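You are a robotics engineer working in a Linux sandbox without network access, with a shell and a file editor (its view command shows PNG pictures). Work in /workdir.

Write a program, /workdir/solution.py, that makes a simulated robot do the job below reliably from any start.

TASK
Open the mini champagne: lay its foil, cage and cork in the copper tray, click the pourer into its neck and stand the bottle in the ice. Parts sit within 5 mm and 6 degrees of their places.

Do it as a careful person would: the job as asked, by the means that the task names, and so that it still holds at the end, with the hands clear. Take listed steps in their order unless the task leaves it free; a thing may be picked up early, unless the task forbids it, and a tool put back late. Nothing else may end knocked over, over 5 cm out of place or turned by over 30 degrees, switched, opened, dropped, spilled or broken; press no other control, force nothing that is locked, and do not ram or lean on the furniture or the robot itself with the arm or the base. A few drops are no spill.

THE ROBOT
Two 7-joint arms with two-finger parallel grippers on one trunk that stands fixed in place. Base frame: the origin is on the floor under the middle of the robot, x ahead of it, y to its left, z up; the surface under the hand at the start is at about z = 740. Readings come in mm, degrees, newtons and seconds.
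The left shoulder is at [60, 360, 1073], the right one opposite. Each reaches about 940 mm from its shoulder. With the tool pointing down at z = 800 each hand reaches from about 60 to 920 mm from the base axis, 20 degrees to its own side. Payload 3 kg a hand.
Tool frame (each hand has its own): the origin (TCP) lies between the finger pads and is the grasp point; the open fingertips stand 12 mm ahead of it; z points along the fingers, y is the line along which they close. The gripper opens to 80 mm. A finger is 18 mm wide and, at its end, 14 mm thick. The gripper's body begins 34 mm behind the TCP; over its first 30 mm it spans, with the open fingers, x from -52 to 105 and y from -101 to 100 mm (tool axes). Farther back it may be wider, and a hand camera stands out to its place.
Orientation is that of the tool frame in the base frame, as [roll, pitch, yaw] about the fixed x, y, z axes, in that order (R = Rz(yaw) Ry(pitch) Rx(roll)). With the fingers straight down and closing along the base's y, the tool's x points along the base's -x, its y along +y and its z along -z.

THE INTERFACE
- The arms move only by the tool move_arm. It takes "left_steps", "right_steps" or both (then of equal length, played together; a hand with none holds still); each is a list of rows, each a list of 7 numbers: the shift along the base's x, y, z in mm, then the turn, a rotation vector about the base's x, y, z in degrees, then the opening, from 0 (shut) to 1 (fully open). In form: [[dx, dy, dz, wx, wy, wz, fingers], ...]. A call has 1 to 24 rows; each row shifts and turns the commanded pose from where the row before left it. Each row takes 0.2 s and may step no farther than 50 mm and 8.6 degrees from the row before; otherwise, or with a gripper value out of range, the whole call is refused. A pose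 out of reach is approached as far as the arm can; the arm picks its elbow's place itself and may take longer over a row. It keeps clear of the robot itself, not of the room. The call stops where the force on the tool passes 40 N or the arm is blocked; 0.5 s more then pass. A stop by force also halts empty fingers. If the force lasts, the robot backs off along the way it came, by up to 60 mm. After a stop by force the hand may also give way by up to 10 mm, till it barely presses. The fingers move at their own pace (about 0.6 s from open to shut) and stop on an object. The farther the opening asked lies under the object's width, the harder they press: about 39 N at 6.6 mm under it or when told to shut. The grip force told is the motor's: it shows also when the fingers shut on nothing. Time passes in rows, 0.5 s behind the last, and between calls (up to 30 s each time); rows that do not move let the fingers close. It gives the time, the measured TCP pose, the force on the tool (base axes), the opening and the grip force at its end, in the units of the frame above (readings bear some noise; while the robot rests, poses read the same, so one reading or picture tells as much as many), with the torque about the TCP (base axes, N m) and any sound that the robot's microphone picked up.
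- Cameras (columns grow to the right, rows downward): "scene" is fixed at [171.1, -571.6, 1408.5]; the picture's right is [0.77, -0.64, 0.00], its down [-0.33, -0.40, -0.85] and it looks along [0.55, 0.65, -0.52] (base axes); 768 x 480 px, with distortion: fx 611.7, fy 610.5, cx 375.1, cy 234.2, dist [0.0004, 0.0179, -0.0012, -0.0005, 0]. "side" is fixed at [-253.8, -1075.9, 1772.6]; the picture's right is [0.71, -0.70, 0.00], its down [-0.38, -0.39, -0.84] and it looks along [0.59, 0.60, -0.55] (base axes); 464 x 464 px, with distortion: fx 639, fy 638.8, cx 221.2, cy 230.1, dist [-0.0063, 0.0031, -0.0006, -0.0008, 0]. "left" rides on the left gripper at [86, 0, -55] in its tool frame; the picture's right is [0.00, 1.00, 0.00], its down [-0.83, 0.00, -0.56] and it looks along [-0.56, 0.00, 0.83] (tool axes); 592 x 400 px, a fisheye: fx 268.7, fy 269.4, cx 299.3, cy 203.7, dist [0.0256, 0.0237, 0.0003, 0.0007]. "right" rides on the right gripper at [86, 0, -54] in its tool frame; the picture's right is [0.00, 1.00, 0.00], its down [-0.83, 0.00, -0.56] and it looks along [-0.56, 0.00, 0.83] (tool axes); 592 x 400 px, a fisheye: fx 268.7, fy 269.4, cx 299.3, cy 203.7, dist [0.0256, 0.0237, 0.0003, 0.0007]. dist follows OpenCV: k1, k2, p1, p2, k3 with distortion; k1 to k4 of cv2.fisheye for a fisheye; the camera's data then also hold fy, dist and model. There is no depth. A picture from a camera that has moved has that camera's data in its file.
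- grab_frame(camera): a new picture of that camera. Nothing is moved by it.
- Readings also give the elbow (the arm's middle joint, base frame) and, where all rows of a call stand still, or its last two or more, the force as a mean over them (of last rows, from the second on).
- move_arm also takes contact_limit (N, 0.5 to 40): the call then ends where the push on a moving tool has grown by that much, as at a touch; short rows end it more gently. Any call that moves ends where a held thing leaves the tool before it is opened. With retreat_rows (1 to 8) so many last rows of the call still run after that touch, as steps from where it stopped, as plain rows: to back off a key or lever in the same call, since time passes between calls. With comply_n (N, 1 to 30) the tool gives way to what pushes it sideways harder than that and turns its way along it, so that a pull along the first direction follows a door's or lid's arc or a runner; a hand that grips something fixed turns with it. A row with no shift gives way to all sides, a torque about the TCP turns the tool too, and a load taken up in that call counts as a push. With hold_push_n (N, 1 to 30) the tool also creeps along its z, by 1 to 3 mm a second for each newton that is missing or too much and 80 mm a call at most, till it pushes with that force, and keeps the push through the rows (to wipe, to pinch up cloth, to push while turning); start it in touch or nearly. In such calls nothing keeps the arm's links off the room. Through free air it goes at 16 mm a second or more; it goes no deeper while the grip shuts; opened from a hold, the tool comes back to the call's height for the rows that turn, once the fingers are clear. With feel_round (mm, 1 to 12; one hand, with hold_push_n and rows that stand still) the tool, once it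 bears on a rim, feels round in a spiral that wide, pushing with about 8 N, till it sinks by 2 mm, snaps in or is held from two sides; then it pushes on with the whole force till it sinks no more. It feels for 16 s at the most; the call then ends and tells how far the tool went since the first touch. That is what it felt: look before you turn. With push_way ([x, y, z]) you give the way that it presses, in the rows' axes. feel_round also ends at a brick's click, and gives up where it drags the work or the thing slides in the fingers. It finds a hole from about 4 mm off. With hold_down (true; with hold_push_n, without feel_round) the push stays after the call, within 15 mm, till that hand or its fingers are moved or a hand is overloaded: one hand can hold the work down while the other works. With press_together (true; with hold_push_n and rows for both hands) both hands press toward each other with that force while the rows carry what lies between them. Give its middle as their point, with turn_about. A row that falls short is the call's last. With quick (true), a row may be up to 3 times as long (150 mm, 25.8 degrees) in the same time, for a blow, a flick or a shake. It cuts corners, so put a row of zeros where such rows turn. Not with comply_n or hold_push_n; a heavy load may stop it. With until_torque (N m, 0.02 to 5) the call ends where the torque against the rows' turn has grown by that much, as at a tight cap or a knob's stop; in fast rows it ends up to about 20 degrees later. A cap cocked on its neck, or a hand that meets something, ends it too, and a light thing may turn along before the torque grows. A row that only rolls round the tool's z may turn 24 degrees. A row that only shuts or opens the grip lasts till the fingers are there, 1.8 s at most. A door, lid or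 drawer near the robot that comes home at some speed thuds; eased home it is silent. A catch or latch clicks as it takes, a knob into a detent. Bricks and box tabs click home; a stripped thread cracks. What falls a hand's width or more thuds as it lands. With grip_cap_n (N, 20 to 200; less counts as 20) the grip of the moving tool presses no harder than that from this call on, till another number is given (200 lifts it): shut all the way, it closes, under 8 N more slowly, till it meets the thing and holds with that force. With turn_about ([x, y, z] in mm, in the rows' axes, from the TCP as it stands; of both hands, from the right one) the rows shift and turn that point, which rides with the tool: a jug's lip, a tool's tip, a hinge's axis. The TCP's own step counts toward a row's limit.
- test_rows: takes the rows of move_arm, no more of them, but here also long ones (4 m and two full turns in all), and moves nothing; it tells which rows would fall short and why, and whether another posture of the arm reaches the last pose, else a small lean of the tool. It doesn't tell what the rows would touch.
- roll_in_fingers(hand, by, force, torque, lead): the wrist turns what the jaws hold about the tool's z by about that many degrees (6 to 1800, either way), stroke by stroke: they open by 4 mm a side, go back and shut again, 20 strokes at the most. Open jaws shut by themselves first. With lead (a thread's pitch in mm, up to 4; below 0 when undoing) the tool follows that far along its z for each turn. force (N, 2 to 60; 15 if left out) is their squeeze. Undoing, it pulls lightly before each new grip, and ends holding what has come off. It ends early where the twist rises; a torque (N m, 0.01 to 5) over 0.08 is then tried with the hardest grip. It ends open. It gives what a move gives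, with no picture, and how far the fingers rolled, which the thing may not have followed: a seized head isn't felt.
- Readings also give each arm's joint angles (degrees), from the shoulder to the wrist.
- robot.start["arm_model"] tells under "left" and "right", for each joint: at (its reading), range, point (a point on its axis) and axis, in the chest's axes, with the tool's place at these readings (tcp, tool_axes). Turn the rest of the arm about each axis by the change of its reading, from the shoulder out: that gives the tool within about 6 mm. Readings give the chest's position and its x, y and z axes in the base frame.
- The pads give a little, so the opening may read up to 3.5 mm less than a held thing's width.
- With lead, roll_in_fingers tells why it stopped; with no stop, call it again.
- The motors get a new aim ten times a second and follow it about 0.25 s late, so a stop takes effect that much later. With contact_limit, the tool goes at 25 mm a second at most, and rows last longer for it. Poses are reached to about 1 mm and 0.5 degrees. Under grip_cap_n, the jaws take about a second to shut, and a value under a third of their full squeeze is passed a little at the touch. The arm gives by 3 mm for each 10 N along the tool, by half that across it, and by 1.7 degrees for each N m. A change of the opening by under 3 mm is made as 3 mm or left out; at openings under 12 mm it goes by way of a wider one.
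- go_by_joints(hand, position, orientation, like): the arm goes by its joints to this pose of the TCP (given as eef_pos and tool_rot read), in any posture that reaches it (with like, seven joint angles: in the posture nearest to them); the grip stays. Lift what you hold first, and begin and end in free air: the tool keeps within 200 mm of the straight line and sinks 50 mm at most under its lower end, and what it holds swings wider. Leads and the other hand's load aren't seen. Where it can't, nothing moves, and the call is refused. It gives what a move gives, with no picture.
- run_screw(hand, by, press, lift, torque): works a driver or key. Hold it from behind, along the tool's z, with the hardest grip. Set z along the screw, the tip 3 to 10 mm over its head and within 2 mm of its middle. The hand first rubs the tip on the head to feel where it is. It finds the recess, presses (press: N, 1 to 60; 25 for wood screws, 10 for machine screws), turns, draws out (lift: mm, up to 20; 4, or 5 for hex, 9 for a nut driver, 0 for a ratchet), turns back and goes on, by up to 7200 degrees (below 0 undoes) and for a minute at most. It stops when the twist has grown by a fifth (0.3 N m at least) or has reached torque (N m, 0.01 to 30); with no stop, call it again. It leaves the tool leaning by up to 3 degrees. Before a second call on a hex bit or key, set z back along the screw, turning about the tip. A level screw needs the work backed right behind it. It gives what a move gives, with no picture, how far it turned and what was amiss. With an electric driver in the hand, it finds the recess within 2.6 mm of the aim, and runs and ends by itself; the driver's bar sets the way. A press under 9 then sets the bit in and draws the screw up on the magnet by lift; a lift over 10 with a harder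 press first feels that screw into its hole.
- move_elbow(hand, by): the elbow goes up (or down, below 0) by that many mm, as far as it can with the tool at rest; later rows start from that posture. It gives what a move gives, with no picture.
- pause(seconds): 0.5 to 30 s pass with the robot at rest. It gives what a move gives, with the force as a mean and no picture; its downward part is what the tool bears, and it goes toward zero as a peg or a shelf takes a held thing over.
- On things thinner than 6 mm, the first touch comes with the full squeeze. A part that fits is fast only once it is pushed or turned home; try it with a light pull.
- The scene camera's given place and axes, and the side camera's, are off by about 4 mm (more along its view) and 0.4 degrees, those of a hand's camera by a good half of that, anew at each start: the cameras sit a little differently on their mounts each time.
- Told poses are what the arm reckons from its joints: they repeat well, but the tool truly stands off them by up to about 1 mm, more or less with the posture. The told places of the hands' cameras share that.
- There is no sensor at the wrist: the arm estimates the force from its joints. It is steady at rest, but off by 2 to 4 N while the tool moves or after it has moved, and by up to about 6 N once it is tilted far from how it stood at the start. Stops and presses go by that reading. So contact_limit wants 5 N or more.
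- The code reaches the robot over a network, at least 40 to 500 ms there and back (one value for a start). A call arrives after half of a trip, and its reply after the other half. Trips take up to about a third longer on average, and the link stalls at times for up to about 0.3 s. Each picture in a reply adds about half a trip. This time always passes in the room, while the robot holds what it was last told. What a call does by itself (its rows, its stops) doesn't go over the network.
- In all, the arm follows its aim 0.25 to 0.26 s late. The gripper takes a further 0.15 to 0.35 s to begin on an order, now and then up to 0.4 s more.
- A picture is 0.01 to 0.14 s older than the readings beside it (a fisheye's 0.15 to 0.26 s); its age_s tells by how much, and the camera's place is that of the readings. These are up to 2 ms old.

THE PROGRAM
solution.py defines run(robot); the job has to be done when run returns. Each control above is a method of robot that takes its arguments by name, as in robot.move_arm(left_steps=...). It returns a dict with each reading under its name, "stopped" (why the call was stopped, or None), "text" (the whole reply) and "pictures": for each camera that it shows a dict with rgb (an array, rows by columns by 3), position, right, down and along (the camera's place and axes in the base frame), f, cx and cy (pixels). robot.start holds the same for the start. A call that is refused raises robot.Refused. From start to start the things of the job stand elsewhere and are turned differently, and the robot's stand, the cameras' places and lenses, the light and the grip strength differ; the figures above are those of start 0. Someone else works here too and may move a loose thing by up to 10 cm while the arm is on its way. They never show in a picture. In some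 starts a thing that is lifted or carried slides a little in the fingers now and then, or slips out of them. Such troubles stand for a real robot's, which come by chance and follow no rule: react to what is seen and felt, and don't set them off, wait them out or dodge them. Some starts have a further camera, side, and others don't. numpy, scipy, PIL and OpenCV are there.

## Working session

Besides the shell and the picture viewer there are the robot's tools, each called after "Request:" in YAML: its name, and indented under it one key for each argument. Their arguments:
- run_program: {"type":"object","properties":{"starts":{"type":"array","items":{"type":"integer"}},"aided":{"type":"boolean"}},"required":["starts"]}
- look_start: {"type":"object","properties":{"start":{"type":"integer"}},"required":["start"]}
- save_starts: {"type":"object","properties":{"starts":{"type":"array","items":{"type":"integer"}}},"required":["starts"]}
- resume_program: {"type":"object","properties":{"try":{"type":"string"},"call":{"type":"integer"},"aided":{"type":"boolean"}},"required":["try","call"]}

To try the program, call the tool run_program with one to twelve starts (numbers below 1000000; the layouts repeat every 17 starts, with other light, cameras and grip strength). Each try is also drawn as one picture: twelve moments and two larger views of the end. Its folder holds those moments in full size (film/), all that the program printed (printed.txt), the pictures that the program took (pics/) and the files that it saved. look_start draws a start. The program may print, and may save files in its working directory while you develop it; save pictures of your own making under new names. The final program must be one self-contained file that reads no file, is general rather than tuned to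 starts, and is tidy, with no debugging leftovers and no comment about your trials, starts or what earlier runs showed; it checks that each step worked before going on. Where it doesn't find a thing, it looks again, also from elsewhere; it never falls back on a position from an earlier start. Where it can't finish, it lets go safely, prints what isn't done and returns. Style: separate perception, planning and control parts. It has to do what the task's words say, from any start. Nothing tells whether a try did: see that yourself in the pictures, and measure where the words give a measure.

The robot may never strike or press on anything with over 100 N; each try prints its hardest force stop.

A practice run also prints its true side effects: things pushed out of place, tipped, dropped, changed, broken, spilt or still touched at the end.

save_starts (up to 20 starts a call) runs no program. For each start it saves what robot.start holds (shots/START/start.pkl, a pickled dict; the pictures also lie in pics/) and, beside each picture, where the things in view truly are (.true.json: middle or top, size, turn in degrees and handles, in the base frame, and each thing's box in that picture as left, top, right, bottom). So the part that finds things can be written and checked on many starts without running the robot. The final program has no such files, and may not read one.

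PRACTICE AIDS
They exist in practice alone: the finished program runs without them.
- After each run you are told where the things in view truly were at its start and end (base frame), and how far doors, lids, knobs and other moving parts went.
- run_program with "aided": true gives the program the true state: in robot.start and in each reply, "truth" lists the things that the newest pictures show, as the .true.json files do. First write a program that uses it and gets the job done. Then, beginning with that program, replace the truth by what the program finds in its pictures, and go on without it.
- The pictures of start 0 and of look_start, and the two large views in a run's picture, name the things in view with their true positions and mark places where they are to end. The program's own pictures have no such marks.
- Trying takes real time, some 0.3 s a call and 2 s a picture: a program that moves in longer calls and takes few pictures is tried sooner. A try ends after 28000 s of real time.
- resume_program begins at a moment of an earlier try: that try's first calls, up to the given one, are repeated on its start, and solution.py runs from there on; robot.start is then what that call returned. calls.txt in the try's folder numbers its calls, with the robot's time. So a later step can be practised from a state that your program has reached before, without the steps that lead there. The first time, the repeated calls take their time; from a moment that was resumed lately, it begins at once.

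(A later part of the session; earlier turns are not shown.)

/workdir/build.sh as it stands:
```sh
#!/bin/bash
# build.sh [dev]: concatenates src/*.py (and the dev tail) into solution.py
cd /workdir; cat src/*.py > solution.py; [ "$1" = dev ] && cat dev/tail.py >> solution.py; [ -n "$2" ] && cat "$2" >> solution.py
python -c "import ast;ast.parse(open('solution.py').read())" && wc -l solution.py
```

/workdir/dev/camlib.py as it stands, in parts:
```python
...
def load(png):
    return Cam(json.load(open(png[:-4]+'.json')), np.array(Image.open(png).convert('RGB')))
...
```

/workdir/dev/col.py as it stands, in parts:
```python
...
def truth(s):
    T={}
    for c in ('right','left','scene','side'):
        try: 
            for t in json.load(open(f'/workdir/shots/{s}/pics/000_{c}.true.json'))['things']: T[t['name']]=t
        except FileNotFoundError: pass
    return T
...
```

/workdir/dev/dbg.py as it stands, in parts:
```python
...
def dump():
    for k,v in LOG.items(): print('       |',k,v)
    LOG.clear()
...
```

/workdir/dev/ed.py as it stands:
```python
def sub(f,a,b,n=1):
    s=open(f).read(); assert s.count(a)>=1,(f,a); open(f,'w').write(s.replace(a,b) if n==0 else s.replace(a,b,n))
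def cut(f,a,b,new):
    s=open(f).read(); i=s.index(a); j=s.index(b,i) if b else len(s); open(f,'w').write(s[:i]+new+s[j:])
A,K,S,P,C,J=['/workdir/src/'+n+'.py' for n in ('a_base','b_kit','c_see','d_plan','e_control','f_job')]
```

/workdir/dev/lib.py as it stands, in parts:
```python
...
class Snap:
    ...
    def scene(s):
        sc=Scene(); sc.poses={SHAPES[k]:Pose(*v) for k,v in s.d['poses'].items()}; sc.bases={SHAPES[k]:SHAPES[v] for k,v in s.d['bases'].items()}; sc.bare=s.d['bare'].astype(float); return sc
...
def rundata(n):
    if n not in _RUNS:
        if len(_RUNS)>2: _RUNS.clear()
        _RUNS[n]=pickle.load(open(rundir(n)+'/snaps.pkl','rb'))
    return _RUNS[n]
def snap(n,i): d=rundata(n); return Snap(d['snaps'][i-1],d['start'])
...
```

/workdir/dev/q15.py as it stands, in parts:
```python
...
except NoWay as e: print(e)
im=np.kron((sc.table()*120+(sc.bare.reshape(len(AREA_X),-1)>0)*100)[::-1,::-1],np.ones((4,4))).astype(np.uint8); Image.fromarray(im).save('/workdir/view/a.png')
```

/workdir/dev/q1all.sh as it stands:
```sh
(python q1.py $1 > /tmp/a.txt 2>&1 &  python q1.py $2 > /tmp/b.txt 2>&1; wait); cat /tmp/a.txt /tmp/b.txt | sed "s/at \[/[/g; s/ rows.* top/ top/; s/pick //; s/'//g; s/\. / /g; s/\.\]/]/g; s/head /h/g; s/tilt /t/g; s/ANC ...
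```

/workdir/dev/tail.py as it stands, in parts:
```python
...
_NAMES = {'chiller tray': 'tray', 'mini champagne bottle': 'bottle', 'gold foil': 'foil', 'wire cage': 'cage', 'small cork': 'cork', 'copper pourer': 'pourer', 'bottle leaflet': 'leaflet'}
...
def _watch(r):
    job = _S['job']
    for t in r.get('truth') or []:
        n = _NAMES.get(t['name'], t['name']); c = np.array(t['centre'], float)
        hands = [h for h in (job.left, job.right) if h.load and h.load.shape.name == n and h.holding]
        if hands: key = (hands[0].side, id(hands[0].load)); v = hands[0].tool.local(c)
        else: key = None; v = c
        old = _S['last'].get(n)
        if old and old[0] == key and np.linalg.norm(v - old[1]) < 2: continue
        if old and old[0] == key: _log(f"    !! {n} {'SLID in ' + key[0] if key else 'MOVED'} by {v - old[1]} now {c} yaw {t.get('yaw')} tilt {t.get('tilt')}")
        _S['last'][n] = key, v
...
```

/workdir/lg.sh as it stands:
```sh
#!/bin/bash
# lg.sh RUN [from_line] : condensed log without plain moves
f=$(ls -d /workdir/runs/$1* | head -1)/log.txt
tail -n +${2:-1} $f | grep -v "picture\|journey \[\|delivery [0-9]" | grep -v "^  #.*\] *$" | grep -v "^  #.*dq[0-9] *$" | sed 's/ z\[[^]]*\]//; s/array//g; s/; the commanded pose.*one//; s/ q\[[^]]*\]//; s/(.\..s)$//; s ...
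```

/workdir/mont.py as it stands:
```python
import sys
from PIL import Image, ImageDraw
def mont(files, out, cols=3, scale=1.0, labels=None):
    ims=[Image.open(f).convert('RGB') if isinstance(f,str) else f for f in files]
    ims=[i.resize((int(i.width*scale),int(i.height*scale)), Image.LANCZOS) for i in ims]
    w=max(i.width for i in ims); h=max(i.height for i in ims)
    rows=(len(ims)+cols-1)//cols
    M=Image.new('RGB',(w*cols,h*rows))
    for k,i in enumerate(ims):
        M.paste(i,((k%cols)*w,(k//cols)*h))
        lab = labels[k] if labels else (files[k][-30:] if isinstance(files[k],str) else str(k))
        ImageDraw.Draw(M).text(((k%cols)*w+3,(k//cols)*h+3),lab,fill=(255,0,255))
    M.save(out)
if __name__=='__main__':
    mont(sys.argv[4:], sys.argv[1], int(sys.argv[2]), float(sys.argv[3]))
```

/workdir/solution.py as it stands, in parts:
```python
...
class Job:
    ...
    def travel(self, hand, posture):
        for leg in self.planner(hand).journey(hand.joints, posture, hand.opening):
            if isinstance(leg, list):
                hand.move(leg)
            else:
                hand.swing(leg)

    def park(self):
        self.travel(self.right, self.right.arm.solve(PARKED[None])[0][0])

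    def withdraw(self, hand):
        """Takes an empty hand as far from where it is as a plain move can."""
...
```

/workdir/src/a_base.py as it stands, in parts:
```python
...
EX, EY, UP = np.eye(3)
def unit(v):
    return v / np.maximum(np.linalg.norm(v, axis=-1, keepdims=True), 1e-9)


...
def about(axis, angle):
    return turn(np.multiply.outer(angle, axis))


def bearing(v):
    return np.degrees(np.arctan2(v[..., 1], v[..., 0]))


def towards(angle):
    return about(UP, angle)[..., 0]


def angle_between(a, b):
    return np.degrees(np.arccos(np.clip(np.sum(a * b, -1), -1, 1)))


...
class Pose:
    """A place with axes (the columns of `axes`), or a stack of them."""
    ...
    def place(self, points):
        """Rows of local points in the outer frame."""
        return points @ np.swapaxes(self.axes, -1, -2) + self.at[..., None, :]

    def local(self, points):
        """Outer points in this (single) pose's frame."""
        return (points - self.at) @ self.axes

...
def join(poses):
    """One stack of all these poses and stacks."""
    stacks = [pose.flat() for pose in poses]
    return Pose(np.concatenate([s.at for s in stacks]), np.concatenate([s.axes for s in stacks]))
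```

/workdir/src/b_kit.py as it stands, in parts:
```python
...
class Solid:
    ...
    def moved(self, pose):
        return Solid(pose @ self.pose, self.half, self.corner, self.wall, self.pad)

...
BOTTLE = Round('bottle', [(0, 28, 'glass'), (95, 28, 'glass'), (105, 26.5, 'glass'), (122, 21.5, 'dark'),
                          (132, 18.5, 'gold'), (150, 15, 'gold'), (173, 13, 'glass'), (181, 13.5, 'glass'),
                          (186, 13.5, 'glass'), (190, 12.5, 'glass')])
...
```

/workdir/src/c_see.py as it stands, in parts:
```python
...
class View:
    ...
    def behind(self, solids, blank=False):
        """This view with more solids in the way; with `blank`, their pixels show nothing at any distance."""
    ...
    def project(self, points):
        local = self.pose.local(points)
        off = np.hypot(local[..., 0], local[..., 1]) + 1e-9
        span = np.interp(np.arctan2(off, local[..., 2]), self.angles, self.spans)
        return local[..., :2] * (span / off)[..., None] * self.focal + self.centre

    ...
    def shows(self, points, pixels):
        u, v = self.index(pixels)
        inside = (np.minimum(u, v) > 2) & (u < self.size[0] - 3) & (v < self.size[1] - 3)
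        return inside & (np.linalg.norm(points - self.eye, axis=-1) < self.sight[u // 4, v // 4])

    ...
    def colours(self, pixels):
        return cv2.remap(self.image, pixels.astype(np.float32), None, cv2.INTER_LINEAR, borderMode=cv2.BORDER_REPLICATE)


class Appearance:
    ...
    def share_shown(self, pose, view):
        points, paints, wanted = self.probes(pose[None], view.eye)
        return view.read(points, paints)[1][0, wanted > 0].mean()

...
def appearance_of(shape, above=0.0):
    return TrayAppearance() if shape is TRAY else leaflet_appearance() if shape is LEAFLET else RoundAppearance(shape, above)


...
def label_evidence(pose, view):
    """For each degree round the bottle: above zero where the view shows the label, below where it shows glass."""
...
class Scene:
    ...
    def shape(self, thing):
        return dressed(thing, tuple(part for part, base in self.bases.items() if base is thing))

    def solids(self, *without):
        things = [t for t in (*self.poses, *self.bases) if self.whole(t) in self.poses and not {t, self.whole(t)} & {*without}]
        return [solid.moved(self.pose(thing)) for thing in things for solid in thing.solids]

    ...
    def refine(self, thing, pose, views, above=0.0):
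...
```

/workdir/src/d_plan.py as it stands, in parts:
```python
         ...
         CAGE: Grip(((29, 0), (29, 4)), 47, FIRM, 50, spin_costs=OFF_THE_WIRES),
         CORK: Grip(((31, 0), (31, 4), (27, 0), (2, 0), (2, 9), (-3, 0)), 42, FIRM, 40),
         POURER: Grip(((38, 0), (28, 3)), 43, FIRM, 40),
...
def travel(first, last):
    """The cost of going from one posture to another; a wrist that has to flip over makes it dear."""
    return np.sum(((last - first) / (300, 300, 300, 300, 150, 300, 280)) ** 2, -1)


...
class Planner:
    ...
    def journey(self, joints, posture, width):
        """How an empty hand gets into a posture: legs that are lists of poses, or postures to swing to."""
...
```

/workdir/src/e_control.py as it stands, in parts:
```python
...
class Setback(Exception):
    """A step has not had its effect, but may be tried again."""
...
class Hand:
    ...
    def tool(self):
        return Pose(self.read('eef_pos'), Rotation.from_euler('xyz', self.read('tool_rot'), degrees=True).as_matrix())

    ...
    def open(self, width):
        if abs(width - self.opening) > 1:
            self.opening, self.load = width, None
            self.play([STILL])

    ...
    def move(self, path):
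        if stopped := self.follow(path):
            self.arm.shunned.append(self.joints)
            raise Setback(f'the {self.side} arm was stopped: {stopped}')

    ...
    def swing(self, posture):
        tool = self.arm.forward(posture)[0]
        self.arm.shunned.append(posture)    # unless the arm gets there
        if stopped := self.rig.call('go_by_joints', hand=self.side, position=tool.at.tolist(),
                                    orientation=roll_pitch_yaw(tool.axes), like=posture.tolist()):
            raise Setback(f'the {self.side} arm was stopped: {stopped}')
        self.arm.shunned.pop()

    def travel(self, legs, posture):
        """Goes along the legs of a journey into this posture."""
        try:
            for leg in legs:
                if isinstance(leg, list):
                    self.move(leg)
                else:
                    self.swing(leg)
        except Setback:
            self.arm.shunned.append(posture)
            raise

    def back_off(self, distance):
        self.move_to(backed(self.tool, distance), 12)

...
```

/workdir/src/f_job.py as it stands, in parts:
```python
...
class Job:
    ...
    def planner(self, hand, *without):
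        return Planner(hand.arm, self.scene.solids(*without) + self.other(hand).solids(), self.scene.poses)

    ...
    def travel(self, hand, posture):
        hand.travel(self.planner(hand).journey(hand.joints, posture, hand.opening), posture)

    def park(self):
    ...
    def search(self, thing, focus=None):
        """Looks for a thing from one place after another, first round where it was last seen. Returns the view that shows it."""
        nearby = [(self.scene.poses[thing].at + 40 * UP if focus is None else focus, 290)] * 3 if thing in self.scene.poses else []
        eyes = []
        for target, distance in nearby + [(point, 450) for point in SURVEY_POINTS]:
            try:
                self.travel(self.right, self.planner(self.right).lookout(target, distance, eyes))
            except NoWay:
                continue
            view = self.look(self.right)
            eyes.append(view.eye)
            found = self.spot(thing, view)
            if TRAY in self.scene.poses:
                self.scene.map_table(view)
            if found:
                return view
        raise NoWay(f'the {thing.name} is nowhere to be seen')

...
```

```bash
cd /workdir/dev && cat > /tmp/e.py <<'E'
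from ed import *
sub(J,"""        hand.travel(self.planner(hand).journey(hand.joints, posture, hand.opening), posture)
""","""        try:
            for leg in self.planner(hand).journey(hand.joints, posture, hand.opening):
                if isinstance(leg, list):
                    hand.move(leg)
                else:
                    hand.swing(leg)
        except (NoWay, Setback) as trouble:
            hand.arm.shunned.append(posture)
            raise Setback(trouble) from trouble
""")
cut(C,"    def travel(self","    def back_off(self","")
sub(J,"""            except NoWay:
                continue
""","""            except (NoWay, Setback):
                continue
""")
sub('/workdir/dev/tail.py',"""        n = _NAMES.get(t['name'], t['name']); c = np.array(t['centre'], float)
""","""        if t['name'] not in _NAMES: continue
        n = _NAMES[t['name']]; c = np.array(t['centre'], float)
        if n in ('foil', 'cage', 'cork') and any(p.name == n for p in job.scene.bases): continue
""")
E
PYTHONPATH=. python /tmp/e.py; export OMP_NUM_THREADS=1 OPENBLAS_NUM_THREADS=1; time bash q1all.sh "1 13 4 0 2 3" "16 7 9 5" | grep -v "foil\|pourer"
```

```text
START 1 3.8s
 tray plan 7s False
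 l bottle cost 1.8 legs [J, J, 0, J, J, J, 4] [767 148 823] h118 t-90 -> [629 73 823] h110 t-90 top 828 lean 0 1.7s q [ 36 48 -24 118 132 92 24]
 r cage cost 1.3 legs [15] [630 70 944] h-10 t-15 -> [ 880 -247 774] h122 t-15 top 988 * lean 6 4.5s q [ 7 65 7 56 -23 50 -99]
 r cork cost 3.7 legs [4, J, 2] [627 68 945] h30 t45 -> [ 648 -286 757] h100 t-45 top 976 lean 90 17.4s q [ 3 42 21 106 -66 68 -34]
 r cork cost 3.0 legs [5, J, 5] [ 653 -316 758] h100 t29 -> [ 650 -319 776] h-68 t-59 top 801 lean 164 6.3s q [ 6 59 -28 80 63 100 27]
 r cork cost 0.4 legs [5, J, 6] [ 648 -315 772] h22 t15 -> [ 816 -240 776] h52 t15 top 876 * lean 180 1.5s q [ 7 50 0 83 17 38 -57]
 r bottle cost 2.0 legs [1, J, 4] [630 70 916] h-120 t-53 -> [630 70 916] h-48 t-52 top 926 lean 0 1.2s q [22 52 -4 62 50 92 57]
 r bottle cost 2.4 legs [1, J, J, J, 1] [630 70 916] h172 t-52 -> [ 803 -116 932] h-128 t-52 top 1066 * lean 0 5.6s q [ -46 63 66 106 -50 10 -200]
START 13 2.3s
 tray plan 44s 0.0
 tow [-18 -38] cost 0.0 legs [15] [ 785 -243 820] h138 t0
 l bottle cost 2.5 legs [0, J, 6] [771 132 823] h116 t-90 -> [669 63 823] h110 t-90 top 828 lean 0 1.2s q [ 35 51 -24 110 133 90 28]
 r cage cost 0.9 legs [23] [670 60 944] h30 t-7 -> [778 -96 773] h-72 t-8 top 990 * lean 0 2.5s q [ 27 59 -13 65 22 58 80]
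 r cork cost 4.0 legs [4, J, 2] [667 58 945] h30 t45 -> [ 693 -438 757] h120 t-45 top 981 lean 90 17.4s q [-28 41 32 115 -98 55 -44]
 r cork cost 3.7 legs [5, J, 5] [ 708 -464 758] h120 t29 -> [ 710 -459 776] h-82 t-59 top 801 lean 164 5.5s q [-14 69 -21 58 63 102 39]
 r cork cost 0.9 legs [5, J, 6] [ 713 -447 772] h68 t-23 -> [ 831 -121 776] h128 t-23 top 916 * lean 180 1.7s q [ 16 65 12 56 -38 59 -87]
 r bottle cost 0.9 legs [3, J, 5] [670 60 916] h-50 t-53 -> [ 798 -247 932] h-152 t-53 top 1026 * lean 0 0.7s q [ 17 23 -8 110 106 17 65]
START 4 2.5s
 tray plan 49s 0.0
 tow [-40 -13] cost 0.0 legs [16] [ 758 -102 820] h145 t0
 l bottle cost 3.1 legs [J, J, 0, J, J, 3] [734 190 823] h124 t-90 -> [618 153 823] h120 t-90 top 828 lean 0 3.3s q [ 34 45 -27 128 136 95 21]
 r cage cost 1.4 legs [14] [620 150 944] h-10 t-7 -> [ 848 -189 774] h135 t-8 top 989 * lean 6 1.9s q [ 4 61 14 64 -20 48 -112]
 r cork cost 3.6 legs [4, J, 2] [617 147 945] h40 t45 -> [ 650 -306 757] h90 t-45 top 975 lean 90 19.1s q [ 3 45 19 100 -59 72 -33]
 r cork cost 3.0 legs [5, J, 5] [ 650 -337 758] h90 t29 -> [ 650 -339 776] h-85 t-59 top 801 lean 164 7.2s q [ 6 51 -28 96 72 90 29]
 r cork cost 0.4 legs [31] [ 650 -335 772] h55 t15 -> [ 784 -196 776] h65 t15 top 876 * lean 180 1.8s q [ 14 47 -4 88 24 39 -71]
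 r bottle cost 2.6 legs [1, J, 2] [620 150 916] h-120 t-60 -> [620 150 916] h-55 t-60 top 926 lean 0 2.0s q [26 54 -3 63 61 85 61]
 r bottle cost 1.4 legs [10] [620 150 916] h-115 t-52 -> [620 150 916] h-45 t-52 top 926 lean 0 3.8s q [27 65 -3 40 52 96 66]
 r bottle cost 0.7 legs [6] [620 150 916] h-85 t-52 -> [745 -78 932] h-75 t-52 top 1026 * lean 0 0.5s q [ 13 46 -10 72 59 83 61]
START 0 2.3s
 tray plan 11s False
 l bottle cost 1.5 legs [J, J, 0, J, J, 3] [647 151 823] h122 t-90 -> [579 123 823] h120 t-90 top 828 lean 0 3.5s q [ 41 43 -29 134 141 97 19]
 r cage cost 0.8 legs [14] [580 120 944] h-20 t-15 -> [ 797 -237 773] h118 t-15 top 988 * lean 0 2.4s q [ 9 51 5 79 -25 48 -89]
 r cork cost 3.7 legs [4, J, 2] [577 117 945] h40 t45 -> [ 611 -361 757] h40 t-45 top 971 lean 90 22.2s q [ 18 52 -11 83 -13 85 -26]
 r cork cost 2.9 legs [5, J, 5] [ 587 -381 758] h40 t29 -> [ 600 -380 776] h-132 t-59 top 801 lean 164 8.7s q [ 13 31 -31 135 108 67 25]
 r cork cost 0.4 legs [31] [ 603 -376 772] h8 t15 -> [ 731 -227 776] h48 t15 top 876 * lean 180 1.9s q [ 10 37 0 107 22 26 -57]
 r bottle cost 2.1 legs [35] [580 120 916] h-120 t-53 -> [580 120 916] h-32 t-53 top 926 lean 0 2.0s q [ 26 67 0 35 44 106 60]
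 r bottle cost 0.9 legs [12] [580 120 916] h-112 t-53 -> [ 727 -102 932] h-62 t-53 top 1026 * lean 0 0.5s q [ 10 55 -10 56 54 98 58]
START 2 2.5s
 tray plan 9s False
 l bottle cost 1.4 legs [J, J, 0, J, J, 3] [603 145 823] h118 t-90 -> [578 133 823] h120 t-90 top 828 lean 0 3.0s q [ 41 43 -30 134 140 98 19]
 r cage cost 0.9 legs [4, J, 1] [580 130 944] h-130 t-15 -> [ 845 -142 773] h139 t-15 top 990 * lean 0 2.3s q [ 32 67 -24 56 10 53 -121]
 r cork cost 3.7 legs [4, J, 4] [577 128 945] h30 t45 -> [ 591 -209 757] h130 t-45 top 978 lean 90 22.6s q [ 0 34 30 125 -88 59 -33]
 r cork cost 3.0 legs [5, J, 5] [ 611 -233 758] h130 t29 -> [ 610 -240 776] h-31 t-59 top 801 lean 164 7.2s q [ 15 69 -28 58 49 116 18]
 r cork cost 0.4 legs [28] [ 606 -237 772] h89 t15 -> [ 780 -156 776] h69 t15 top 876 * lean 180 1.8s q [ 20 49 -8 85 29 41 -75]
 r bottle cost 0.8 legs [3, J, 4] [580 130 916] h-40 t-53 -> [732 -40 932] h-131 t-53 top 1026 * lean 0 1.0s q [ 29 22 -5 111 101 20 65]
START 3 2.3s
 tray plan 19s False
 l bottle cost 1.4 legs [J, J, 0, J, J, 3] [621 136 823] h116 t-90 -> [578 133 823] h120 t-90 top 828 lean 0 3.3s q [ 40 43 -29 134 140 98 19]
 r cage cost 0.5 legs [4, J, 1] [580 130 944] h30 t-15 -> [658 -92 773] h14 t-15 top 985 * lean 0 2.7s q [28 48 -6 82 7 65 5]
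 r cork cost 3.8 legs [13] [577 127 945] h40 t45 -> [ 617 -268 757] h60 t-45 top 972 lean 90 22.7s q [ 22 51 -1 84 -26 83 -27]
 r cork cost 3.1 legs [5, J, 5] [ 602 -294 758] h60 t29 -> [ 610 -289 776] h-106 t-59 top 801 lean 164 8.8s q [ 18 38 -31 123 92 76 27]
 r cork cost 0.6 legs [5, J, 6] [ 611 -285 772] h104 t-8 -> [683 -29 776] h124 t-7 top 876 * lean 180 2.1s q [ 22 45 9 89 -19 47 -82]
 r bottle cost 0.7 legs [1, J, 4] [580 130 916] h-160 t-60 -> [806 -55 932] h-176 t-60 top 1026 * lean 0 1.3s q [ 33 32 -12 97 -118 13 -47]
START 16 3.8s
 tray plan 46s 23.0
 tow [-39 -16] cost 1.3 legs [12] [714 -79 820] h38 t0
 l bottle cost 1.8 legs [J, J, 0, J, J, J, 4] [768 156 823] h122 t-90 -> [579 133 823] h120 t-90 top 828 lean 0 2.0s q [ 36 41 -25 134 138 96 17]
 r cage cost 0.9 legs [17] [580 130 944] h60 t-8 -> [722 14 773] h61 t-8 top 994 * lean 0 2.5s q [ 32 64 -2 52 -2 70 -30]
 r cork cost 4.0 legs [14] [577 127 945] h40 t45 -> [ 621 -331 757] h40 t-45 top 971 lean 90 18.3s q [ 16 55 -6 77 -15 89 -23]
 r cork cost 3.3 legs [5, J, 5] [ 597 -351 758] h40 t29 -> [ 610 -350 776] h-129 t-59 top 801 lean 164 4.7s q [ 16 32 -31 133 108 66 26]
 r cork cost 0.9 legs [5, J, 4] [ 613 -346 772] h-179 t0 -> [776 -25 776] h-149 t-0 top 916 * lean 180 1.6s q [ 21 66 8 50 -9 64 -183]
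 r bottle cost 0.7 legs [4, J, 2] [580 130 916] h-60 t-53 -> [ 724 -138 932] h-59 t-53 top 1026 * lean 0 0.9s q [ 6 57 -8 51 51 103 56]
START 7 2.3s
 tray plan 37s 23.0
 tow [-41 -10] cost 1.9 legs [11] [ 823 -179 820] h30 t0
 l bottle cost 1.9 legs [J, J, 35] [707 64 823] h117 t-90 -> [669 43 823] h110 t-90 top 828 lean 0 0.5s q [ 41 53 -28 109 138 90 30]
 r cage cost 2.6 legs [8] [670 40 944] h140 t-8 -> [818 -83 773] h-97 t-8 top 992 * lean 0 9.4s q [ 29 70 -24 47 33 65 104]
 r cork cost 5.7 legs [31] [667 38 945] h30 t45 -> [ 702 -416 757] h80 t-45 top 975 lean 90 18.4s q [ -2 51 13 87 -56 73 -40]
 r cork cost 5.0 legs [5, J, 5] [ 697 -446 758] h80 t29 -> [ 700 -449 776] h-97 t-59 top 801 lean 164 4.5s q [ -8 57 -24 83 73 90 36]
 r cork cost 2.8 legs [5, J, 6] [ 701 -445 777] h-7 t15 -> [ 870 -113 782] h33 t15 top 922 * lean 168 3.9s q [ 16 63 4 60 -17 40 -7]
 r bottle cost 1.8 legs [27] [670 40 916] h-130 t-53 -> [670 40 916] h-57 t-53 top 926 lean 0 1.0s q [18 52 -3 63 51 88 60]
 r bottle cost 1.3 legs [13] [670 40 916] h-137 t-60 -> [ 826 -234 932] h-87 t-60 top 1026 * lean 0 0.5s q [-12 61 9 49 50 87 68]
START 9 2.3s
 tray plan 43s -23.0
 tow [-40 -12] cost 0.9 legs [10] [ 743 -168 820] h1 t0
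 l bottle cost 3.2 legs [J, J, 0, J, J, 4] [760 174 822] h118 t-90 -> [619 153 823] h120 t-90 top 828 lean 0 2.6s q [ 31 44 -25 127 135 94 20]
 r cage cost 1.2 legs [20] [620 150 944] h90 t-8 -> [ 851 -173 773] h148 t-8 top 984 * lean 0 2.1s q [ 12 67 5 51 -12 58 -128]
 r cork cost 3.7 legs [4, J, 2] [617 147 945] h40 t45 -> [ 658 -326 757] h100 t-45 top 976 lean 90 19.4s q [ 0 41 19 107 -68 65 -36]
 r cork cost 3.0 legs [5, J, 5] [ 663 -356 758] h100 t29 -> [ 660 -359 776] h-72 t-59 top 801 lean 164 6.3s q [ 1 60 -27 78 64 100 29]
 r cork cost 0.4 legs [34] [ 658 -355 772] h88 t15 -> [ 793 -208 776] h88 t15 top 876 * lean 180 1.6s q [ 9 52 -1 77 21 50 -93]
 r bottle cost 0.9 legs [1, J, 2] [620 150 916] h-110 t-53 -> [ 710 -114 932] h-52 t-53 top 1026 * lean 0 0.6s q [ 8 62 -9 41 51 109 56]
 not found bottle
START 5 2.1s
 tray plan 18s False
 l bottle cost 3.3 legs [J, J, 0, J, 6] [314 -6 823] h171 t-90 -> [347 61 823] h170 t-90 top 828 lean 0 1.0s q [ 118 41 -37 152 -106 69 12]
 r cage cost 0.6 legs [10] [350 60 944] h-50 t-15 -> [ 495 -103 773] h23 t-15 top 988 * lean 0 3.3s q [ 37 26 -7 122 7 48 2]
 r cork cost 3.9 legs [4, J, 1] [354 59 945] h170 t90 -> [373 -48 757] h120 t-0 top 985 lean 90 68.9s q [ 41 15 4 148 -3 17 -73]
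 r cork cost 4.0 legs [5, J, 5] [388 -74 758] h120 t29 -> [467 84 777] h-57 t-52 top 972 lean 157 10.4s q [ 22 38 11 112 62 54 40]
 r cork cost 0.6 legs [23] [466 86 772] h63 t-15 -> [511 -37 776] h133 t-15 top 876 * lean 180 2.4s q [ 38 25 1 126 -30 32 -68]
 r bottle cost 0.8 legs [40] [350 60 916] h40 t-53 -> [635 -45 932] h113 t-53 top 1026 * lean 0 0.9s q [ 45 39 1 81 -47 88 -52]
real	6m57.551s
user	12m43.909s
sys	0m1.961s
```

```bash
cd /workdir && sed -i 's/Grip(((31, 0), (31, 4), (27, 0)/Grip(((32, 0), (32, 4), (28, 0)/' src/d_plan.py && ./build.sh dev
```

```text
2137 solution.py
```

Request:
run_program:
  starts: [1,13,4,16,7,5]
  aided: true

```text
start 1: the program ran to its end; ended at 420 s after 240 calls; force stops 0; side effects: none; picture: runs/038_start1/film.png
truly, at the start (base frame, mm): chiller tray middle [824.0, -166.0, 788.0], turned -68.0 degrees; mini champagne bottle middle [768.0, 147.0, 835.0], turned 167.0 degrees; gold foil middle [768.0, 147.0, 932.0], turned 167.0 degrees; copper pourer middle [635.0, -90.0, 777.0], turned -90.0 degrees
truly, at the end (base frame, mm): chiller tray middle [824.0, -166.0, 788.0], turned -68.0 degrees; mini champagne bottle middle [639.0, -232.0, 835.0], turned -132.0 degrees; gold foil middle [871.0, -190.0, 765.0], turned 121.0 degrees; wire cage middle [883.0, -245.0, 761.0], turned -68.0 degrees; small cork middle [815.0, -240.0, 761.0], turned -32.0 degrees; copper pourer middle [639.0, -232.0, 946.0], turned -7.0 degrees
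Trying again, since the bottle met something on its way down.
Trying again, since the bottle met something on its way down.
Trying again, since the bottle met something on its way down.
Trying again, since the bottle met something on its way down.
Trying again, since the bottle met something on its way down.
Trying again, since the bottle met something on its way down.
Trying again, since the bottle met something on its way down.
Trying again, since the bottle met something on its way down.
Trying again, since the bottle met something on its way down.
Trying again, since the bottle met something on its way down.
Stopped, since the bottle does not get to its place. Not done: stand the bottle in the ice; check the finished tray; move the hands clear.
calls 240 pictures 38 cpu 69s time 420s

start 13: the program ran to its end; ended at 455 s after 218 calls; force stops 0; side effects: none; picture: runs/038_start13/film.png
truly, at the start (base frame, mm): chiller tray middle [821.0, -152.0, 788.0], turned 88.0 degrees; mini champagne bottle middle [774.0, 129.0, 835.0], turned -166.0 degrees; gold foil middle [774.0, 129.0, 932.0], turned -166.0 degrees; copper pourer middle [685.0, -90.0, 777.0], turned -90.0 degrees
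truly, at the end (base frame, mm): chiller tray middle [799.0, -189.0, 788.0], turned 89.0 degrees; mini champagne bottle middle [797.0, -244.0, 851.0], turned 86.0 degrees; gold foil middle [765.0, -148.0, 765.0], turned 178.0 degrees; wire cage middle [775.0, -92.0, 761.0], turned 87.0 degrees; small cork middle [836.0, -124.0, 761.0], turned -36.0 degrees; copper pourer middle [797.0, -244.0, 962.0], turned 168.0 degrees
The job is done.
calls 218 pictures 37 cpu 98s time 455s

start 4: the program ran to its end; ended at 481 s after 232 calls; force stops 0; side effects: none; picture: runs/038_start4/film.png
truly, at the start (base frame, mm): chiller tray middle [819.0, -111.0, 788.0], turned -56.0 degrees; mini champagne bottle middle [738.0, 188.0, 835.0], turned 162.0 degrees; gold foil middle [738.0, 188.0, 932.0], turned 162.0 degrees; copper pourer middle [635.0, 10.0, 777.0], turned -90.0 degrees
truly, at the end (base frame, mm): chiller tray middle [777.0, -126.0, 788.0], turned -56.0 degrees; mini champagne bottle middle [747.0, -80.0, 851.0], turned -50.0 degrees; gold foil middle [830.0, -141.0, 765.0], turned 125.0 degrees; wire cage middle [850.0, -191.0, 761.0], turned -53.0 degrees; small cork middle [784.0, -201.0, 761.0], turned -33.0 degrees; copper pourer middle [747.0, -80.0, 962.0], turned 76.0 degrees
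The job is done.
calls 232 pictures 40 cpu 110s time 480s

start 16: the program ran to its end; ended at 435 s after 232 calls; force stops 0; side effects: none; picture: runs/038_start16/film.png
truly, at the start (base frame, mm): chiller tray middle [772.0, -69.0, 788.0], turned 58.0 degrees; mini champagne bottle middle [771.0, 153.0, 835.0], turned 82.0 degrees; gold foil middle [771.0, 153.0, 932.0], turned 82.0 degrees; copper pourer middle [585.0, -40.0, 777.0], turned -90.0 degrees
truly, at the end (base frame, mm): chiller tray middle [734.0, -82.0, 788.0], turned 80.0 degrees; mini champagne bottle middle [727.0, -136.0, 851.0], turned 86.0 degrees; gold foil middle [705.0, -35.0, 765.0], turned 48.0 degrees; wire cage middle [725.0, 16.0, 761.0], turned 87.0 degrees; small cork middle [780.0, -24.0, 761.0], turned 123.0 degrees; copper pourer middle [727.0, -136.0, 962.0], turned -29.0 degrees
The job is done.
calls 232 pictures 40 cpu 113s time 434s

start 7: the program ran to its end; ended at 509 s after 243 calls; force stops 0; side effects: none; picture: runs/038_start7/film.png
truly, at the start (base frame, mm): chiller tray middle [873.0, -170.0, 788.0], turned 61.0 degrees; mini champagne bottle middle [709.0, 62.0, 835.0], turned -32.0 degrees; gold foil middle [709.0, 62.0, 932.0], turned -32.0 degrees; copper pourer middle [685.0, -140.0, 777.0], turned -90.0 degrees
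truly, at the end (base frame, mm): chiller tray middle [835.0, -178.0, 788.0], turned 82.0 degrees; mini champagne bottle middle [829.0, -231.0, 851.0], turned 79.0 degrees; gold foil middle [805.0, -131.0, 765.0], turned -50.0 degrees; wire cage middle [824.0, -80.0, 761.0], turned 80.0 degrees; small cork middle [879.0, -117.0, 761.0], turned -137.0 degrees; copper pourer middle [829.0, -231.0, 962.0], turned 56.0 degrees
The job is done.
calls 243 pictures 41 cpu 95s time 509s

start 5: the program ran to its end; ended at 366 s after 178 calls; force stops 0; side effects: none; picture: runs/038_start5/film.png
truly, at the start (base frame, mm): chiller tray middle [584.0, -57.0, 788.0], turned -167.0 degrees; mini champagne bottle middle [317.0, -6.0, 835.0], turned 121.0 degrees; gold foil middle [317.0, -6.0, 932.0], turned 121.0 degrees; copper pourer middle [540.0, -215.0, 777.0], turned 0.0 degrees; bottle leaflet middle [560.0, 235.0, 873.0], turned -11.0 degrees
truly, at the end (base frame, mm): chiller tray middle [584.0, -57.0, 788.0], turned -167.0 degrees; mini champagne bottle middle [635.0, -45.0, 851.0], turned -165.0 degrees; gold foil middle [552.0, -101.0, 765.0], turned 95.0 degrees; wire cage middle [497.0, -102.0, 761.0], turned -165.0 degrees; small cork middle [513.0, -37.0, 761.0], turned -141.0 degrees; copper pourer middle [635.0, -45.0, 962.0], turned 93.0 degrees; bottle leaflet middle [560.0, 235.0, 873.0], turned -11.0 degrees
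The job is done.
calls 178 pictures 31 cpu 84s time 366s
```

```bash
cd /workdir; ls runs/038_start13 runs/038_start13/film | head -40; cat > dev/score.py <<'E'
# score.py < lines "name tx ty tyaw | bx by byaw | foil x y | cage x y yaw | cork x y"
import sys,numpy as np
for l in sys.stdin:
    n,*v=l.replace('|',' ').split()
    if not v: continue
    v=list(map(float,v)); t=np.array(v[:2]); a=np.radians(v[2]); R=np.array([[np.cos(a),-np.sin(a)],[np.sin(a),np.cos(a)]])
    e=lambda p,q:R.T@(np.array(p)-t)-q; w=lambda y:(y-v[2]+180)%360-180
    E=[e(v[3:5],(-55,0)),e(v[6:8],(40,35)),e(v[8:10],(95,25)),e(v[11:13],(65,-35))]
    print(n,' '.join(f"{k} {np.hypot(*x):.1f} ({x[0]:.1f},{x[1]:.1f})" for k,x in zip(('bottle','foil','cage','cork'),E)),f'yaws {w(v[5]):.0f} {w(v[10]):.0f}')
E
python dev/score.py <<'E'
1 824 -166 -68 639 -232 -132 871 -190 883 -245 -68 815 -240
13 799 -189 89 797 -244 86 765 -148 775 -92 87 836 -124
4 777 -126 -56 747 -80 -50 830 -141 850 -191 -53 784 -201
16 734 -82 80 727 -136 86 705 -35 725 16 87 780 -24
7 835 -178 82 829 -231 79 805 -131 824 -80 80 879 -117
5 584 -57 -167 635 -45 -165 552 -101 497 -102 -165 513 -37
E
./lg.sh 038_start1/ 2>/dev/null | tail -50
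```

```text
runs/038_start13:
calls.txt
film
film.png
log.txt
pics
printed.txt
snaps.pkl
solution.py

runs/038_start13/film:
00_0s.png
01_46s.png
02_74s.png
03_96s.png
04_113s.png
05_138s.png
06_180s.png
07_225s.png
08_272s.png
09_324s.png
10_402s.png
11_455s.png
1 bottle 201.8 (46.9,-196.3) foil 0.4 (-0.1,-0.4) cage 0.4 (0.3,0.1) cork 1.1 (0.2,-1.1) yaws -64 0
13 bottle 1.0 (-0.0,1.0) foil 0.5 (0.4,-0.3) cage 1.7 (1.6,0.7) cork 1.1 (0.6,-0.9) yaws -3 -2
4 bottle 0.9 (0.1,0.9) foil 2.1 (2.1,0.6) cage 0.9 (-0.3,-0.8) cork 1.6 (1.1,-1.1) yaws 6 3
16 bottle 2.6 (0.6,-2.5) foil 2.1 (1.3,1.7) cage 0.9 (-0.1,0.9) cork 0.3 (0.1,-0.2) yaws 6 7
7 bottle 2.2 (1.7,-1.4) foil 2.7 (2.4,1.2) cage 0.7 (0.5,-0.5) cork 1.5 (1.5,-0.1) yaws -3 -2
5 bottle 2.6 (2.6,-0.2) foil 1.3 (1.1,0.7) cage 0.7 (-0.1,-0.7) cork 0.6 (-0.3,-0.5) yaws 2 2
```

```bash
cd /workdir && ./lg.sh 038_start1 | tail -62 | head -40; grep -n "bottle" runs/038_start1/log.txt | grep "confirm\|find\|approach\|MOVED\|SLID" | cut -c1-150 | sed 's/ z\[[^]]*\]//' | head -30
```

```text
 !! pourer MOVED by [ 1. 0. 15.] now [627. 73. 961.] yaw 5.0 tilt 1
 !! pourer MOVED by [ 0. 0. -12.] now [627. 73. 949.] yaw 5.0 tilt 0
 in_hand bottle (([20.1, 1.3, 26.6]), ([-0.2, 8.6, -0.3])) ERR [-12.9 15.3 10.5] yaw 0.9 tilt 8.9/0 
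 carry [626.7 73. 916. ] h-48 t-60 l-0 
 !! pourer MOVED by [ 0. 0. -3.] now [627. 73. 946.] yaw 5.0 tilt 1
 #180 355s r 8 {'contact_limit': 5} [627.1 73. 923.8] h-48 t-60 l0 F[ 0.2 -0.6 -2.7] w26.5 stopped in row 4 (right hand): touch; the commanded pose now lies on the row's 
 !! pourer MOVED by [ 1. 0. 15.] now [628. 73. 961.] yaw 5.0 tilt 0
 !! pourer MOVED by [ -1. 0. -13.] now [627. 73. 948.] yaw 5.0 tilt 1
 in_hand bottle (([20.1, 1.5, 26.8]), ([-0.2, 8.7, -0.3])) ERR [-12. 14.9 10.9] yaw 1.4 tilt 8.8/1 
 carry [626.7 73. 916. ] h-48 t-60 l-0 
 !! pourer MOVED by [ 0. 0. -2.] now [627. 73. 946.] yaw 5.0 tilt 0
 #186 361s r 8 {'contact_limit': 5} [626.6 73.3 924. ] h-48 t-60 l0 F[-0.9 0.8 -3.1] w26.5 stopped in row 3 (right hand): touch; the commanded pose now lies on the row's 
 !! pourer MOVED by [-1. 0. 15.] now [626. 73. 961.] yaw 5.0 tilt 0
 !! pourer MOVED by [ 1. 0. -12.] now [627. 73. 949.] yaw 5.0 tilt 0
 in_hand bottle (([19.2, 1.9, 25.6]), ([-0.3, 8.3, -0.5])) ERR [-12.2 15.2 10.1] yaw 0.8 tilt 8.2/0 
 carry [626.7 73. 916. ] h-48 t-60 l-0 
 !! pourer MOVED by [ 0. 0. -3.] now [627. 73. 946.] yaw 4.0 tilt 0
 #192 367s r 8 {'contact_limit': 5} [626.6 73.2 923.8] h-48 t-60 l0 F[ 0. 0.4 -4.1] w26.5 stopped in row 4 (right hand): touch; the commanded pose now lies on the row's l
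 !! pourer MOVED by [ 0. 0. 14.] now [627. 73. 960.] yaw 5.0 tilt 0
 !! pourer MOVED by [ -1. 0. -11.] now [626. 73. 949.] yaw 5.0 tilt 0
 in_hand bottle (([19.2, 1.9, 25.9]), ([-0.3, 8.3, -0.4])) ERR [-12.1 15.2 10. ] yaw 0.8 tilt 8.3/0 
 carry [626.7 73. 916. ] h-48 t-60 l-0 
 !! pourer MOVED by [ 1. 0. -3.] now [627. 73. 946.] yaw 4.0 tilt 1
 #198 374s r 8 {'contact_limit': 5} [626.5 72.7 923.7] h-48 t-60 l-0 F[ 0.1 -0.4 -4.9] w26.5 stopped in row 4 (right hand): touch; the commanded pose now lies on the row'
 !! pourer MOVED by [ 0. 0. 15.] now [627. 73. 961.] yaw 5.0 tilt 1
 !! pourer MOVED by [ -1. 1. -13.] now [626. 74. 948.] yaw 5.0 tilt 0
 in_hand bottle (([18.3, 0.6, 21.3]), ([-0. , 7.4, -0.1])) ERR [-10.7 12.5 12.6] yaw 1.7 tilt 7.6/0 
 carry [626.7 73. 916. ] h-48 t-60 l-0 
 !! pourer MOVED by [ 1. -1. -2.] now [627. 73. 946.] yaw 5.0 tilt 0
 #204 379s r 8 {'contact_limit': 5} [626.6 72.6 923.8] h-48 t-60 l0 F[ 0.2 -0.1 -4.2] w26.5 stopped in row 4 (right hand): touch; the commanded pose now lies on the row's
 !! pourer MOVED by [ 0. 0. 15.] now [627. 73. 961.] yaw 5.0 tilt 0
 !! pourer MOVED by [ 0. 0. -12.] now [627. 73. 949.] yaw 5.0 tilt 1
 in_hand bottle (([18.6, 2.2, 24.6]), ([-0.3, 8. , -0.5])) ERR [-10.8 14.4 10.2] yaw 1.6 tilt 7.8/1 
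 carry [626.7 73. 916. ] h-48 t-60 l-0 
 !! pourer MOVED by [-1. 0. -3.] now [626. 73. 946.] yaw 5.0 tilt 0
 #210 385s r 8 {'contact_limit': 5} [626.4 73. 923.9] h-48 t-60 l0 F[-0.1 -0.2 -2.5] w26.5 stopped in row 4 (right hand): touch; the commanded pose now lies on the row's 
 !! pourer MOVED by [ 0. -1. 15.] now [626. 72. 961.] yaw 5.0 tilt 0
 !! pourer MOVED by [ 1. 1. -12.] now [627. 73. 949.] yaw 5.0 tilt 0
 in_hand bottle (([14.1, 0.9, 18.8]), ([-0.1, 6.2, -0.2])) ERR [-8.4 10.9 9.9] yaw 1.8 tilt 6.2/0 
 carry [626.7 73. 916. ] h-48 t-60 l-0 
11:    find bottle True [768.7 145.9 739.8] y168.0 ERR [ 0.5 -1.2 -0.2] yaw 1.0 tilt 0.1/0 (1.9s)
23:    confirm bottle True [770.7 145.9 741.8] y167.0 ERR [ 2.3 -1.2  1.8] yaw -0.0 tilt 0.3/0 (0.4s)
24:    approach bottle cost 1.8 pick [769.  148.5 824.8] h117 t-90 l-0 anchor None (2.8s)
28:    !! bottle MOVED by [1. 1. 3.] now [769. 148. 838.] yaw 167.0 tilt 1
41:    confirm bottle True [630.3  71.1 739.6] y159.9 ERR [ 0.9 -0.8 -0.4] yaw -0.1 tilt 0.2/1 (0.1s)
66:    confirm bottle True [630.3  72.2 740. ] y159.9 ERR [ 0.8 -0.3  0. ] yaw -0.1 tilt 0.4/1 (0.2s)
92:    confirm bottle True [631.1  75.6 739.7] y159.9 ERR [ 2.5  1.5 -1.3] yaw -0.1 tilt 0.7/1 (0.1s)
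165:    approach pourer cost 0.4 pick [635.  -90.6 781. ] h-160 t0 l0 anchor bottle (1.8s)
175:    confirm bottle True [626.8  72.2 739.6] y159.9 ERR [-1.2 -0.9 -0.4] yaw -0.1 tilt 0.6/0 (0.2s)
208:    confirm bottle True [626.7  73.  739.6] y159.9 ERR [-0.5 -0.3 -0.4] yaw 0.9 tilt 0.5/0 (0.1s)
215:    confirm bottle True [628.3  73.2 739.7] y159.9 ERR [ 0.3 -0.3 -0.3] yaw 0.9 tilt 0.3/0 (0.2s)
216:    approach bottle cost 2.1 pick [628.3  72.3 915.7] h-130 t-60 l-0 anchor None (1.2s)
```

```bash
cd /workdir && sed -n 205,240p runs/038_start1/log.txt | cut -c1-200 | sed 's/ z\[[^]]*\]//; s/array//g'
```

```text
  #156 320s r J  [ 669.3   84.8 1019.9] h-160 t-10 l-0 F[-1.4 -1.5  0.7] w42.6 q[  38   35   -1   79   -2   57 -162] dq1 
  #157 321s r 2  [670.7  84.6 975.3] h-160 t-10 l0 F[-1.3 -0.9 -0.8] w42.6 q[  37   38   -1   81   -3   53 -162]  
  #159 picture 26 right
    confirm bottle True [626.7  73.  739.6] y159.9 ERR [-0.5 -0.3 -0.4] yaw 0.9 tilt 0.5/0 (0.1s)
  #160 324s r 1  [670.8  84.7 975.8] h-160 t-10 l0 F[-0.8 -1.  -1.2] w53.6 q[  37   38   -1   81   -3   53 -162]  
    journey [2, 'J', 4] (0.2s)
  #161 326s r 2  [ 670.6   84.8 1020.4] h-160 t-10 l0 F[0.5 1.  0.7] w53.6 q[  37   35    0   78   -3   58 -162]  
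  #162 331s r J  [ 532.8  -15.5 1019.8] h-130 t-60 l-1 F[-2.6  1.9  0.5] w53.6 q[ 30   2   8 130 138  16  35] dq5 
  #163 333s r 5  [589.   26.2 952.1] h-130 t-60 l-0 F[-2.7  2.1 -1.1] w53.6 q[ 35  20   2 117 143  19  28]  
  #165 picture 27 right
    confirm bottle True [628.3  73.2 739.7] y159.9 ERR [ 0.3 -0.3 -0.3] yaw 0.9 tilt 0.3/0 (0.2s)
    approach bottle cost 2.1 pick [628.3  72.3 915.7] h-130 t-60 l-0 anchor None (1.2s)
  #166 338s r 15 {'contact_limit': 7.0} [628.6  72.3 914.7] h-130 t-60 l-0 F[ 0.   0.8 -0.8] w53.6 q[ 37  32   1 103 145  18  28]  
  #167 339s r 1 {'grip_cap_n': 200} [628.5  72.4 914.8] h-130 t-60 l-0 F[ 0.1  1.  -0.8] w27.6 q[ 37  32   1 103 145  18  27]  
  #168 341s r 4  [628.5  72.3 924.5] h-130 t-60 l-0 F[-1.1  1.7 -2.1] w26.5 q[ 37  31   2 103 144  17  29]  
    delivery 12 (0.1s)
    !! pourer MOVED by [-3.  2.  2.] now [626.  74. 948.] yaw 5.0 tilt 1
  #169 344s r 12  [625.7  73.7 926. ] h-48 t-60 l-0 F[ 0.4  1.1 -5.1] w26.5 q[21 52  4 69 52 87 56]  
  #171 picture 28 right
    in_hand bottle (([20. ,  1. , 26.7]), ([-0.1,  8.6, -0.2])) ERR [-12.3  15.    9.8] yaw 1.6 tilt 8.4/1 (0.1s)
  #172 347s r 1  [626.6  72.8 926.2] h-48 t-60 l0 F[-0.7  0.6 -4.2] w26.5 q[21 53  4 68 52 87 55]  
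    carry [626.7  73.  916. ] h-48 t-60 l-0 (0.2s)
    !! pourer MOVED by [ 0. -1. -2.] now [626.  73. 946.] yaw 5.0 tilt 1
  #173 348s r 1 {'contact_limit': 7.0} [626.   73.3 923.9] h-48 t-60 l-0 F[ 0.3 -0.1 -1.9] w26.5 q[21 53  4 69 53 87 56]  
  #174 349s r 8 {'contact_limit': 5} [626.9  73.  923.8] h-48 t-60 l-0 F[-0.4 -0.8  0.5] w26.5 q[21 53  4 68 52 87 56]  stopped in row 5 (right hand): the force on the tool changed by as much as was a
    !! pourer MOVED by [ 1.  0. 15.] now [627.  73. 961.] yaw 5.0 tilt 1
  #175 350s r 3 {'contact_limit': 7.0} [627.1  72.6 938.3] h-48 t-60 l-0 F[-0.6  0.7 -5.9] w26.5 q[21 51  4 69 52 88 56]  
    delivery 1 (0.0s)
    !! pourer MOVED by [  0.   0. -12.] now [627.  73. 949.] yaw 5.0 tilt 0
  #176 351s r 1  [626.4  73.5 926.3] h-48 t-60 l0 F[-0.4 -0.2 -4.6] w26.5 q[21 53  5 68 52 87 55]  
  #178 picture 29 right
    in_hand bottle (([20.1,  1.3, 26.6]), ([-0.2,  8.6, -0.3])) ERR [-12.9  15.3  10.5] yaw 0.9 tilt 8.9/0 (0.1s)
    carry [626.7  73.  916. ] h-48 t-60 l-0 (0.2s)
    !! pourer MOVED by [ 0.  0. -3.] now [627.  73. 946.] yaw 5.0 tilt 1
  #179 354s r 1 {'contact_limit': 7.0} [627.2  73.2 923.8] h-48 t-60 l0 F[ 0.1 -1.3 -4.4] w26.5 q[21 52  4 69 52 86 55]  
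  #180 355s r 8 {'contact_limit': 5} [627.1  73.  923.8] h-48 t-60 l0 F[ 0.2 -0.6 -2.7] w26.5 q[21 52  4 69 52 86 55]  stopped in row 4 (right hand): the force on the tool changed by as much as was as
```

```bash
cd /workdir/dev && cat > w12.py <<'E'
from lib import *
runs=[(38,s) for s in (1,13,4,16,7,5)]+[(26,s) for s in (2,7,9)]+[(24,s) for s in (0,3,6)]
rows=[]; strips=[]
for run in runs:
  try: n=len(rundata(run)['snaps'])
  except Exception as e: print(run,e); continue
  for i in range(3,n+1):
    s=snap(run,i); t=s.truth.get('bottle')
    if not t or (s.load is BOTTLE and s.side=='right') or abs(t['centre'][2]-835)>1 or (t.get('tilt') or 0)>1: continue
    sc=s.scene(); p0=Pose((*t['centre'][:2],740),about(UP,t['yaw'])); sc.poses[BOTTLE]=p0
    v=s.view.behind(sc.solids(BOTTLE))
    if s.load and s.side=='right': v=v.behind([x.moved(s.tool@s.held) for x in s.load.solids])
    if appearance_of(sc.shape(BOTTLE)).share_shown(p0,v)<0.4: continue
    p,sup=sc.refine(BOTTLE,p0,[v]); eye=p.local(v.eye); d=np.linalg.norm(eye-50*UP); el=90-angle_between(unit(eye-50*UP),UP)
    normals=towards(np.arange(360.)); pts=p.place((28*normals[:,None]+np.outer(np.arange(20,85,1.),UP)).reshape(-1,3))
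    px=v.project(pts); col=v.colours(px.reshape(360,-1,2)); shown=v.shows(pts,px).reshape(360,-1)&((normals@unit(eye*(1,1,0)))>28/np.hypot(*eye[:2]))[:,None]
    rows.append(dict(run=run,i=i,side=s.side,d=d,el=el,b=bearing(eye),col=col,shown=shown,ev=label_evidence(p,v),err=p.at-p0.at,sup=sup))
pickle.dump(rows,open('/tmp/lab.pkl','wb')); print(len(rows))
R=[r for r in rows if r['el']<68 and r['shown'].mean()>0.15][::3][:42]
ims=[]
for r in R:
    im=(np.clip(r['col']*r['shown'][...,None],0,1)*255).astype(np.uint8).transpose(1,0,2)[::-1].copy(); im=np.roll(im,-90,1).copy()
    for a in (180-75,180+75): im[:6,a]=(255,0,0); im[-6:,a]=(255,0,0)
    cv2.putText(im,f"{r['run'][1]}.{r['i']}{r['side'][0]} d{r['d']:.0f} e{r['el']:.0f}",(0,10),0,.33,(0,255,0)); ims.append(np.pad(im,((1,1),(1,1),(0,0)),constant_values=255))
while len(ims)%3: ims.append(ims[-1]*0)
Image.fromarray(np.vstack([np.hstack(ims[k:k+3]) for k in range(0,len(ims),3)])).save('/workdir/view/a.png')
E
OMP_NUM_THREADS=1 python w12.py
```

```text
192
```

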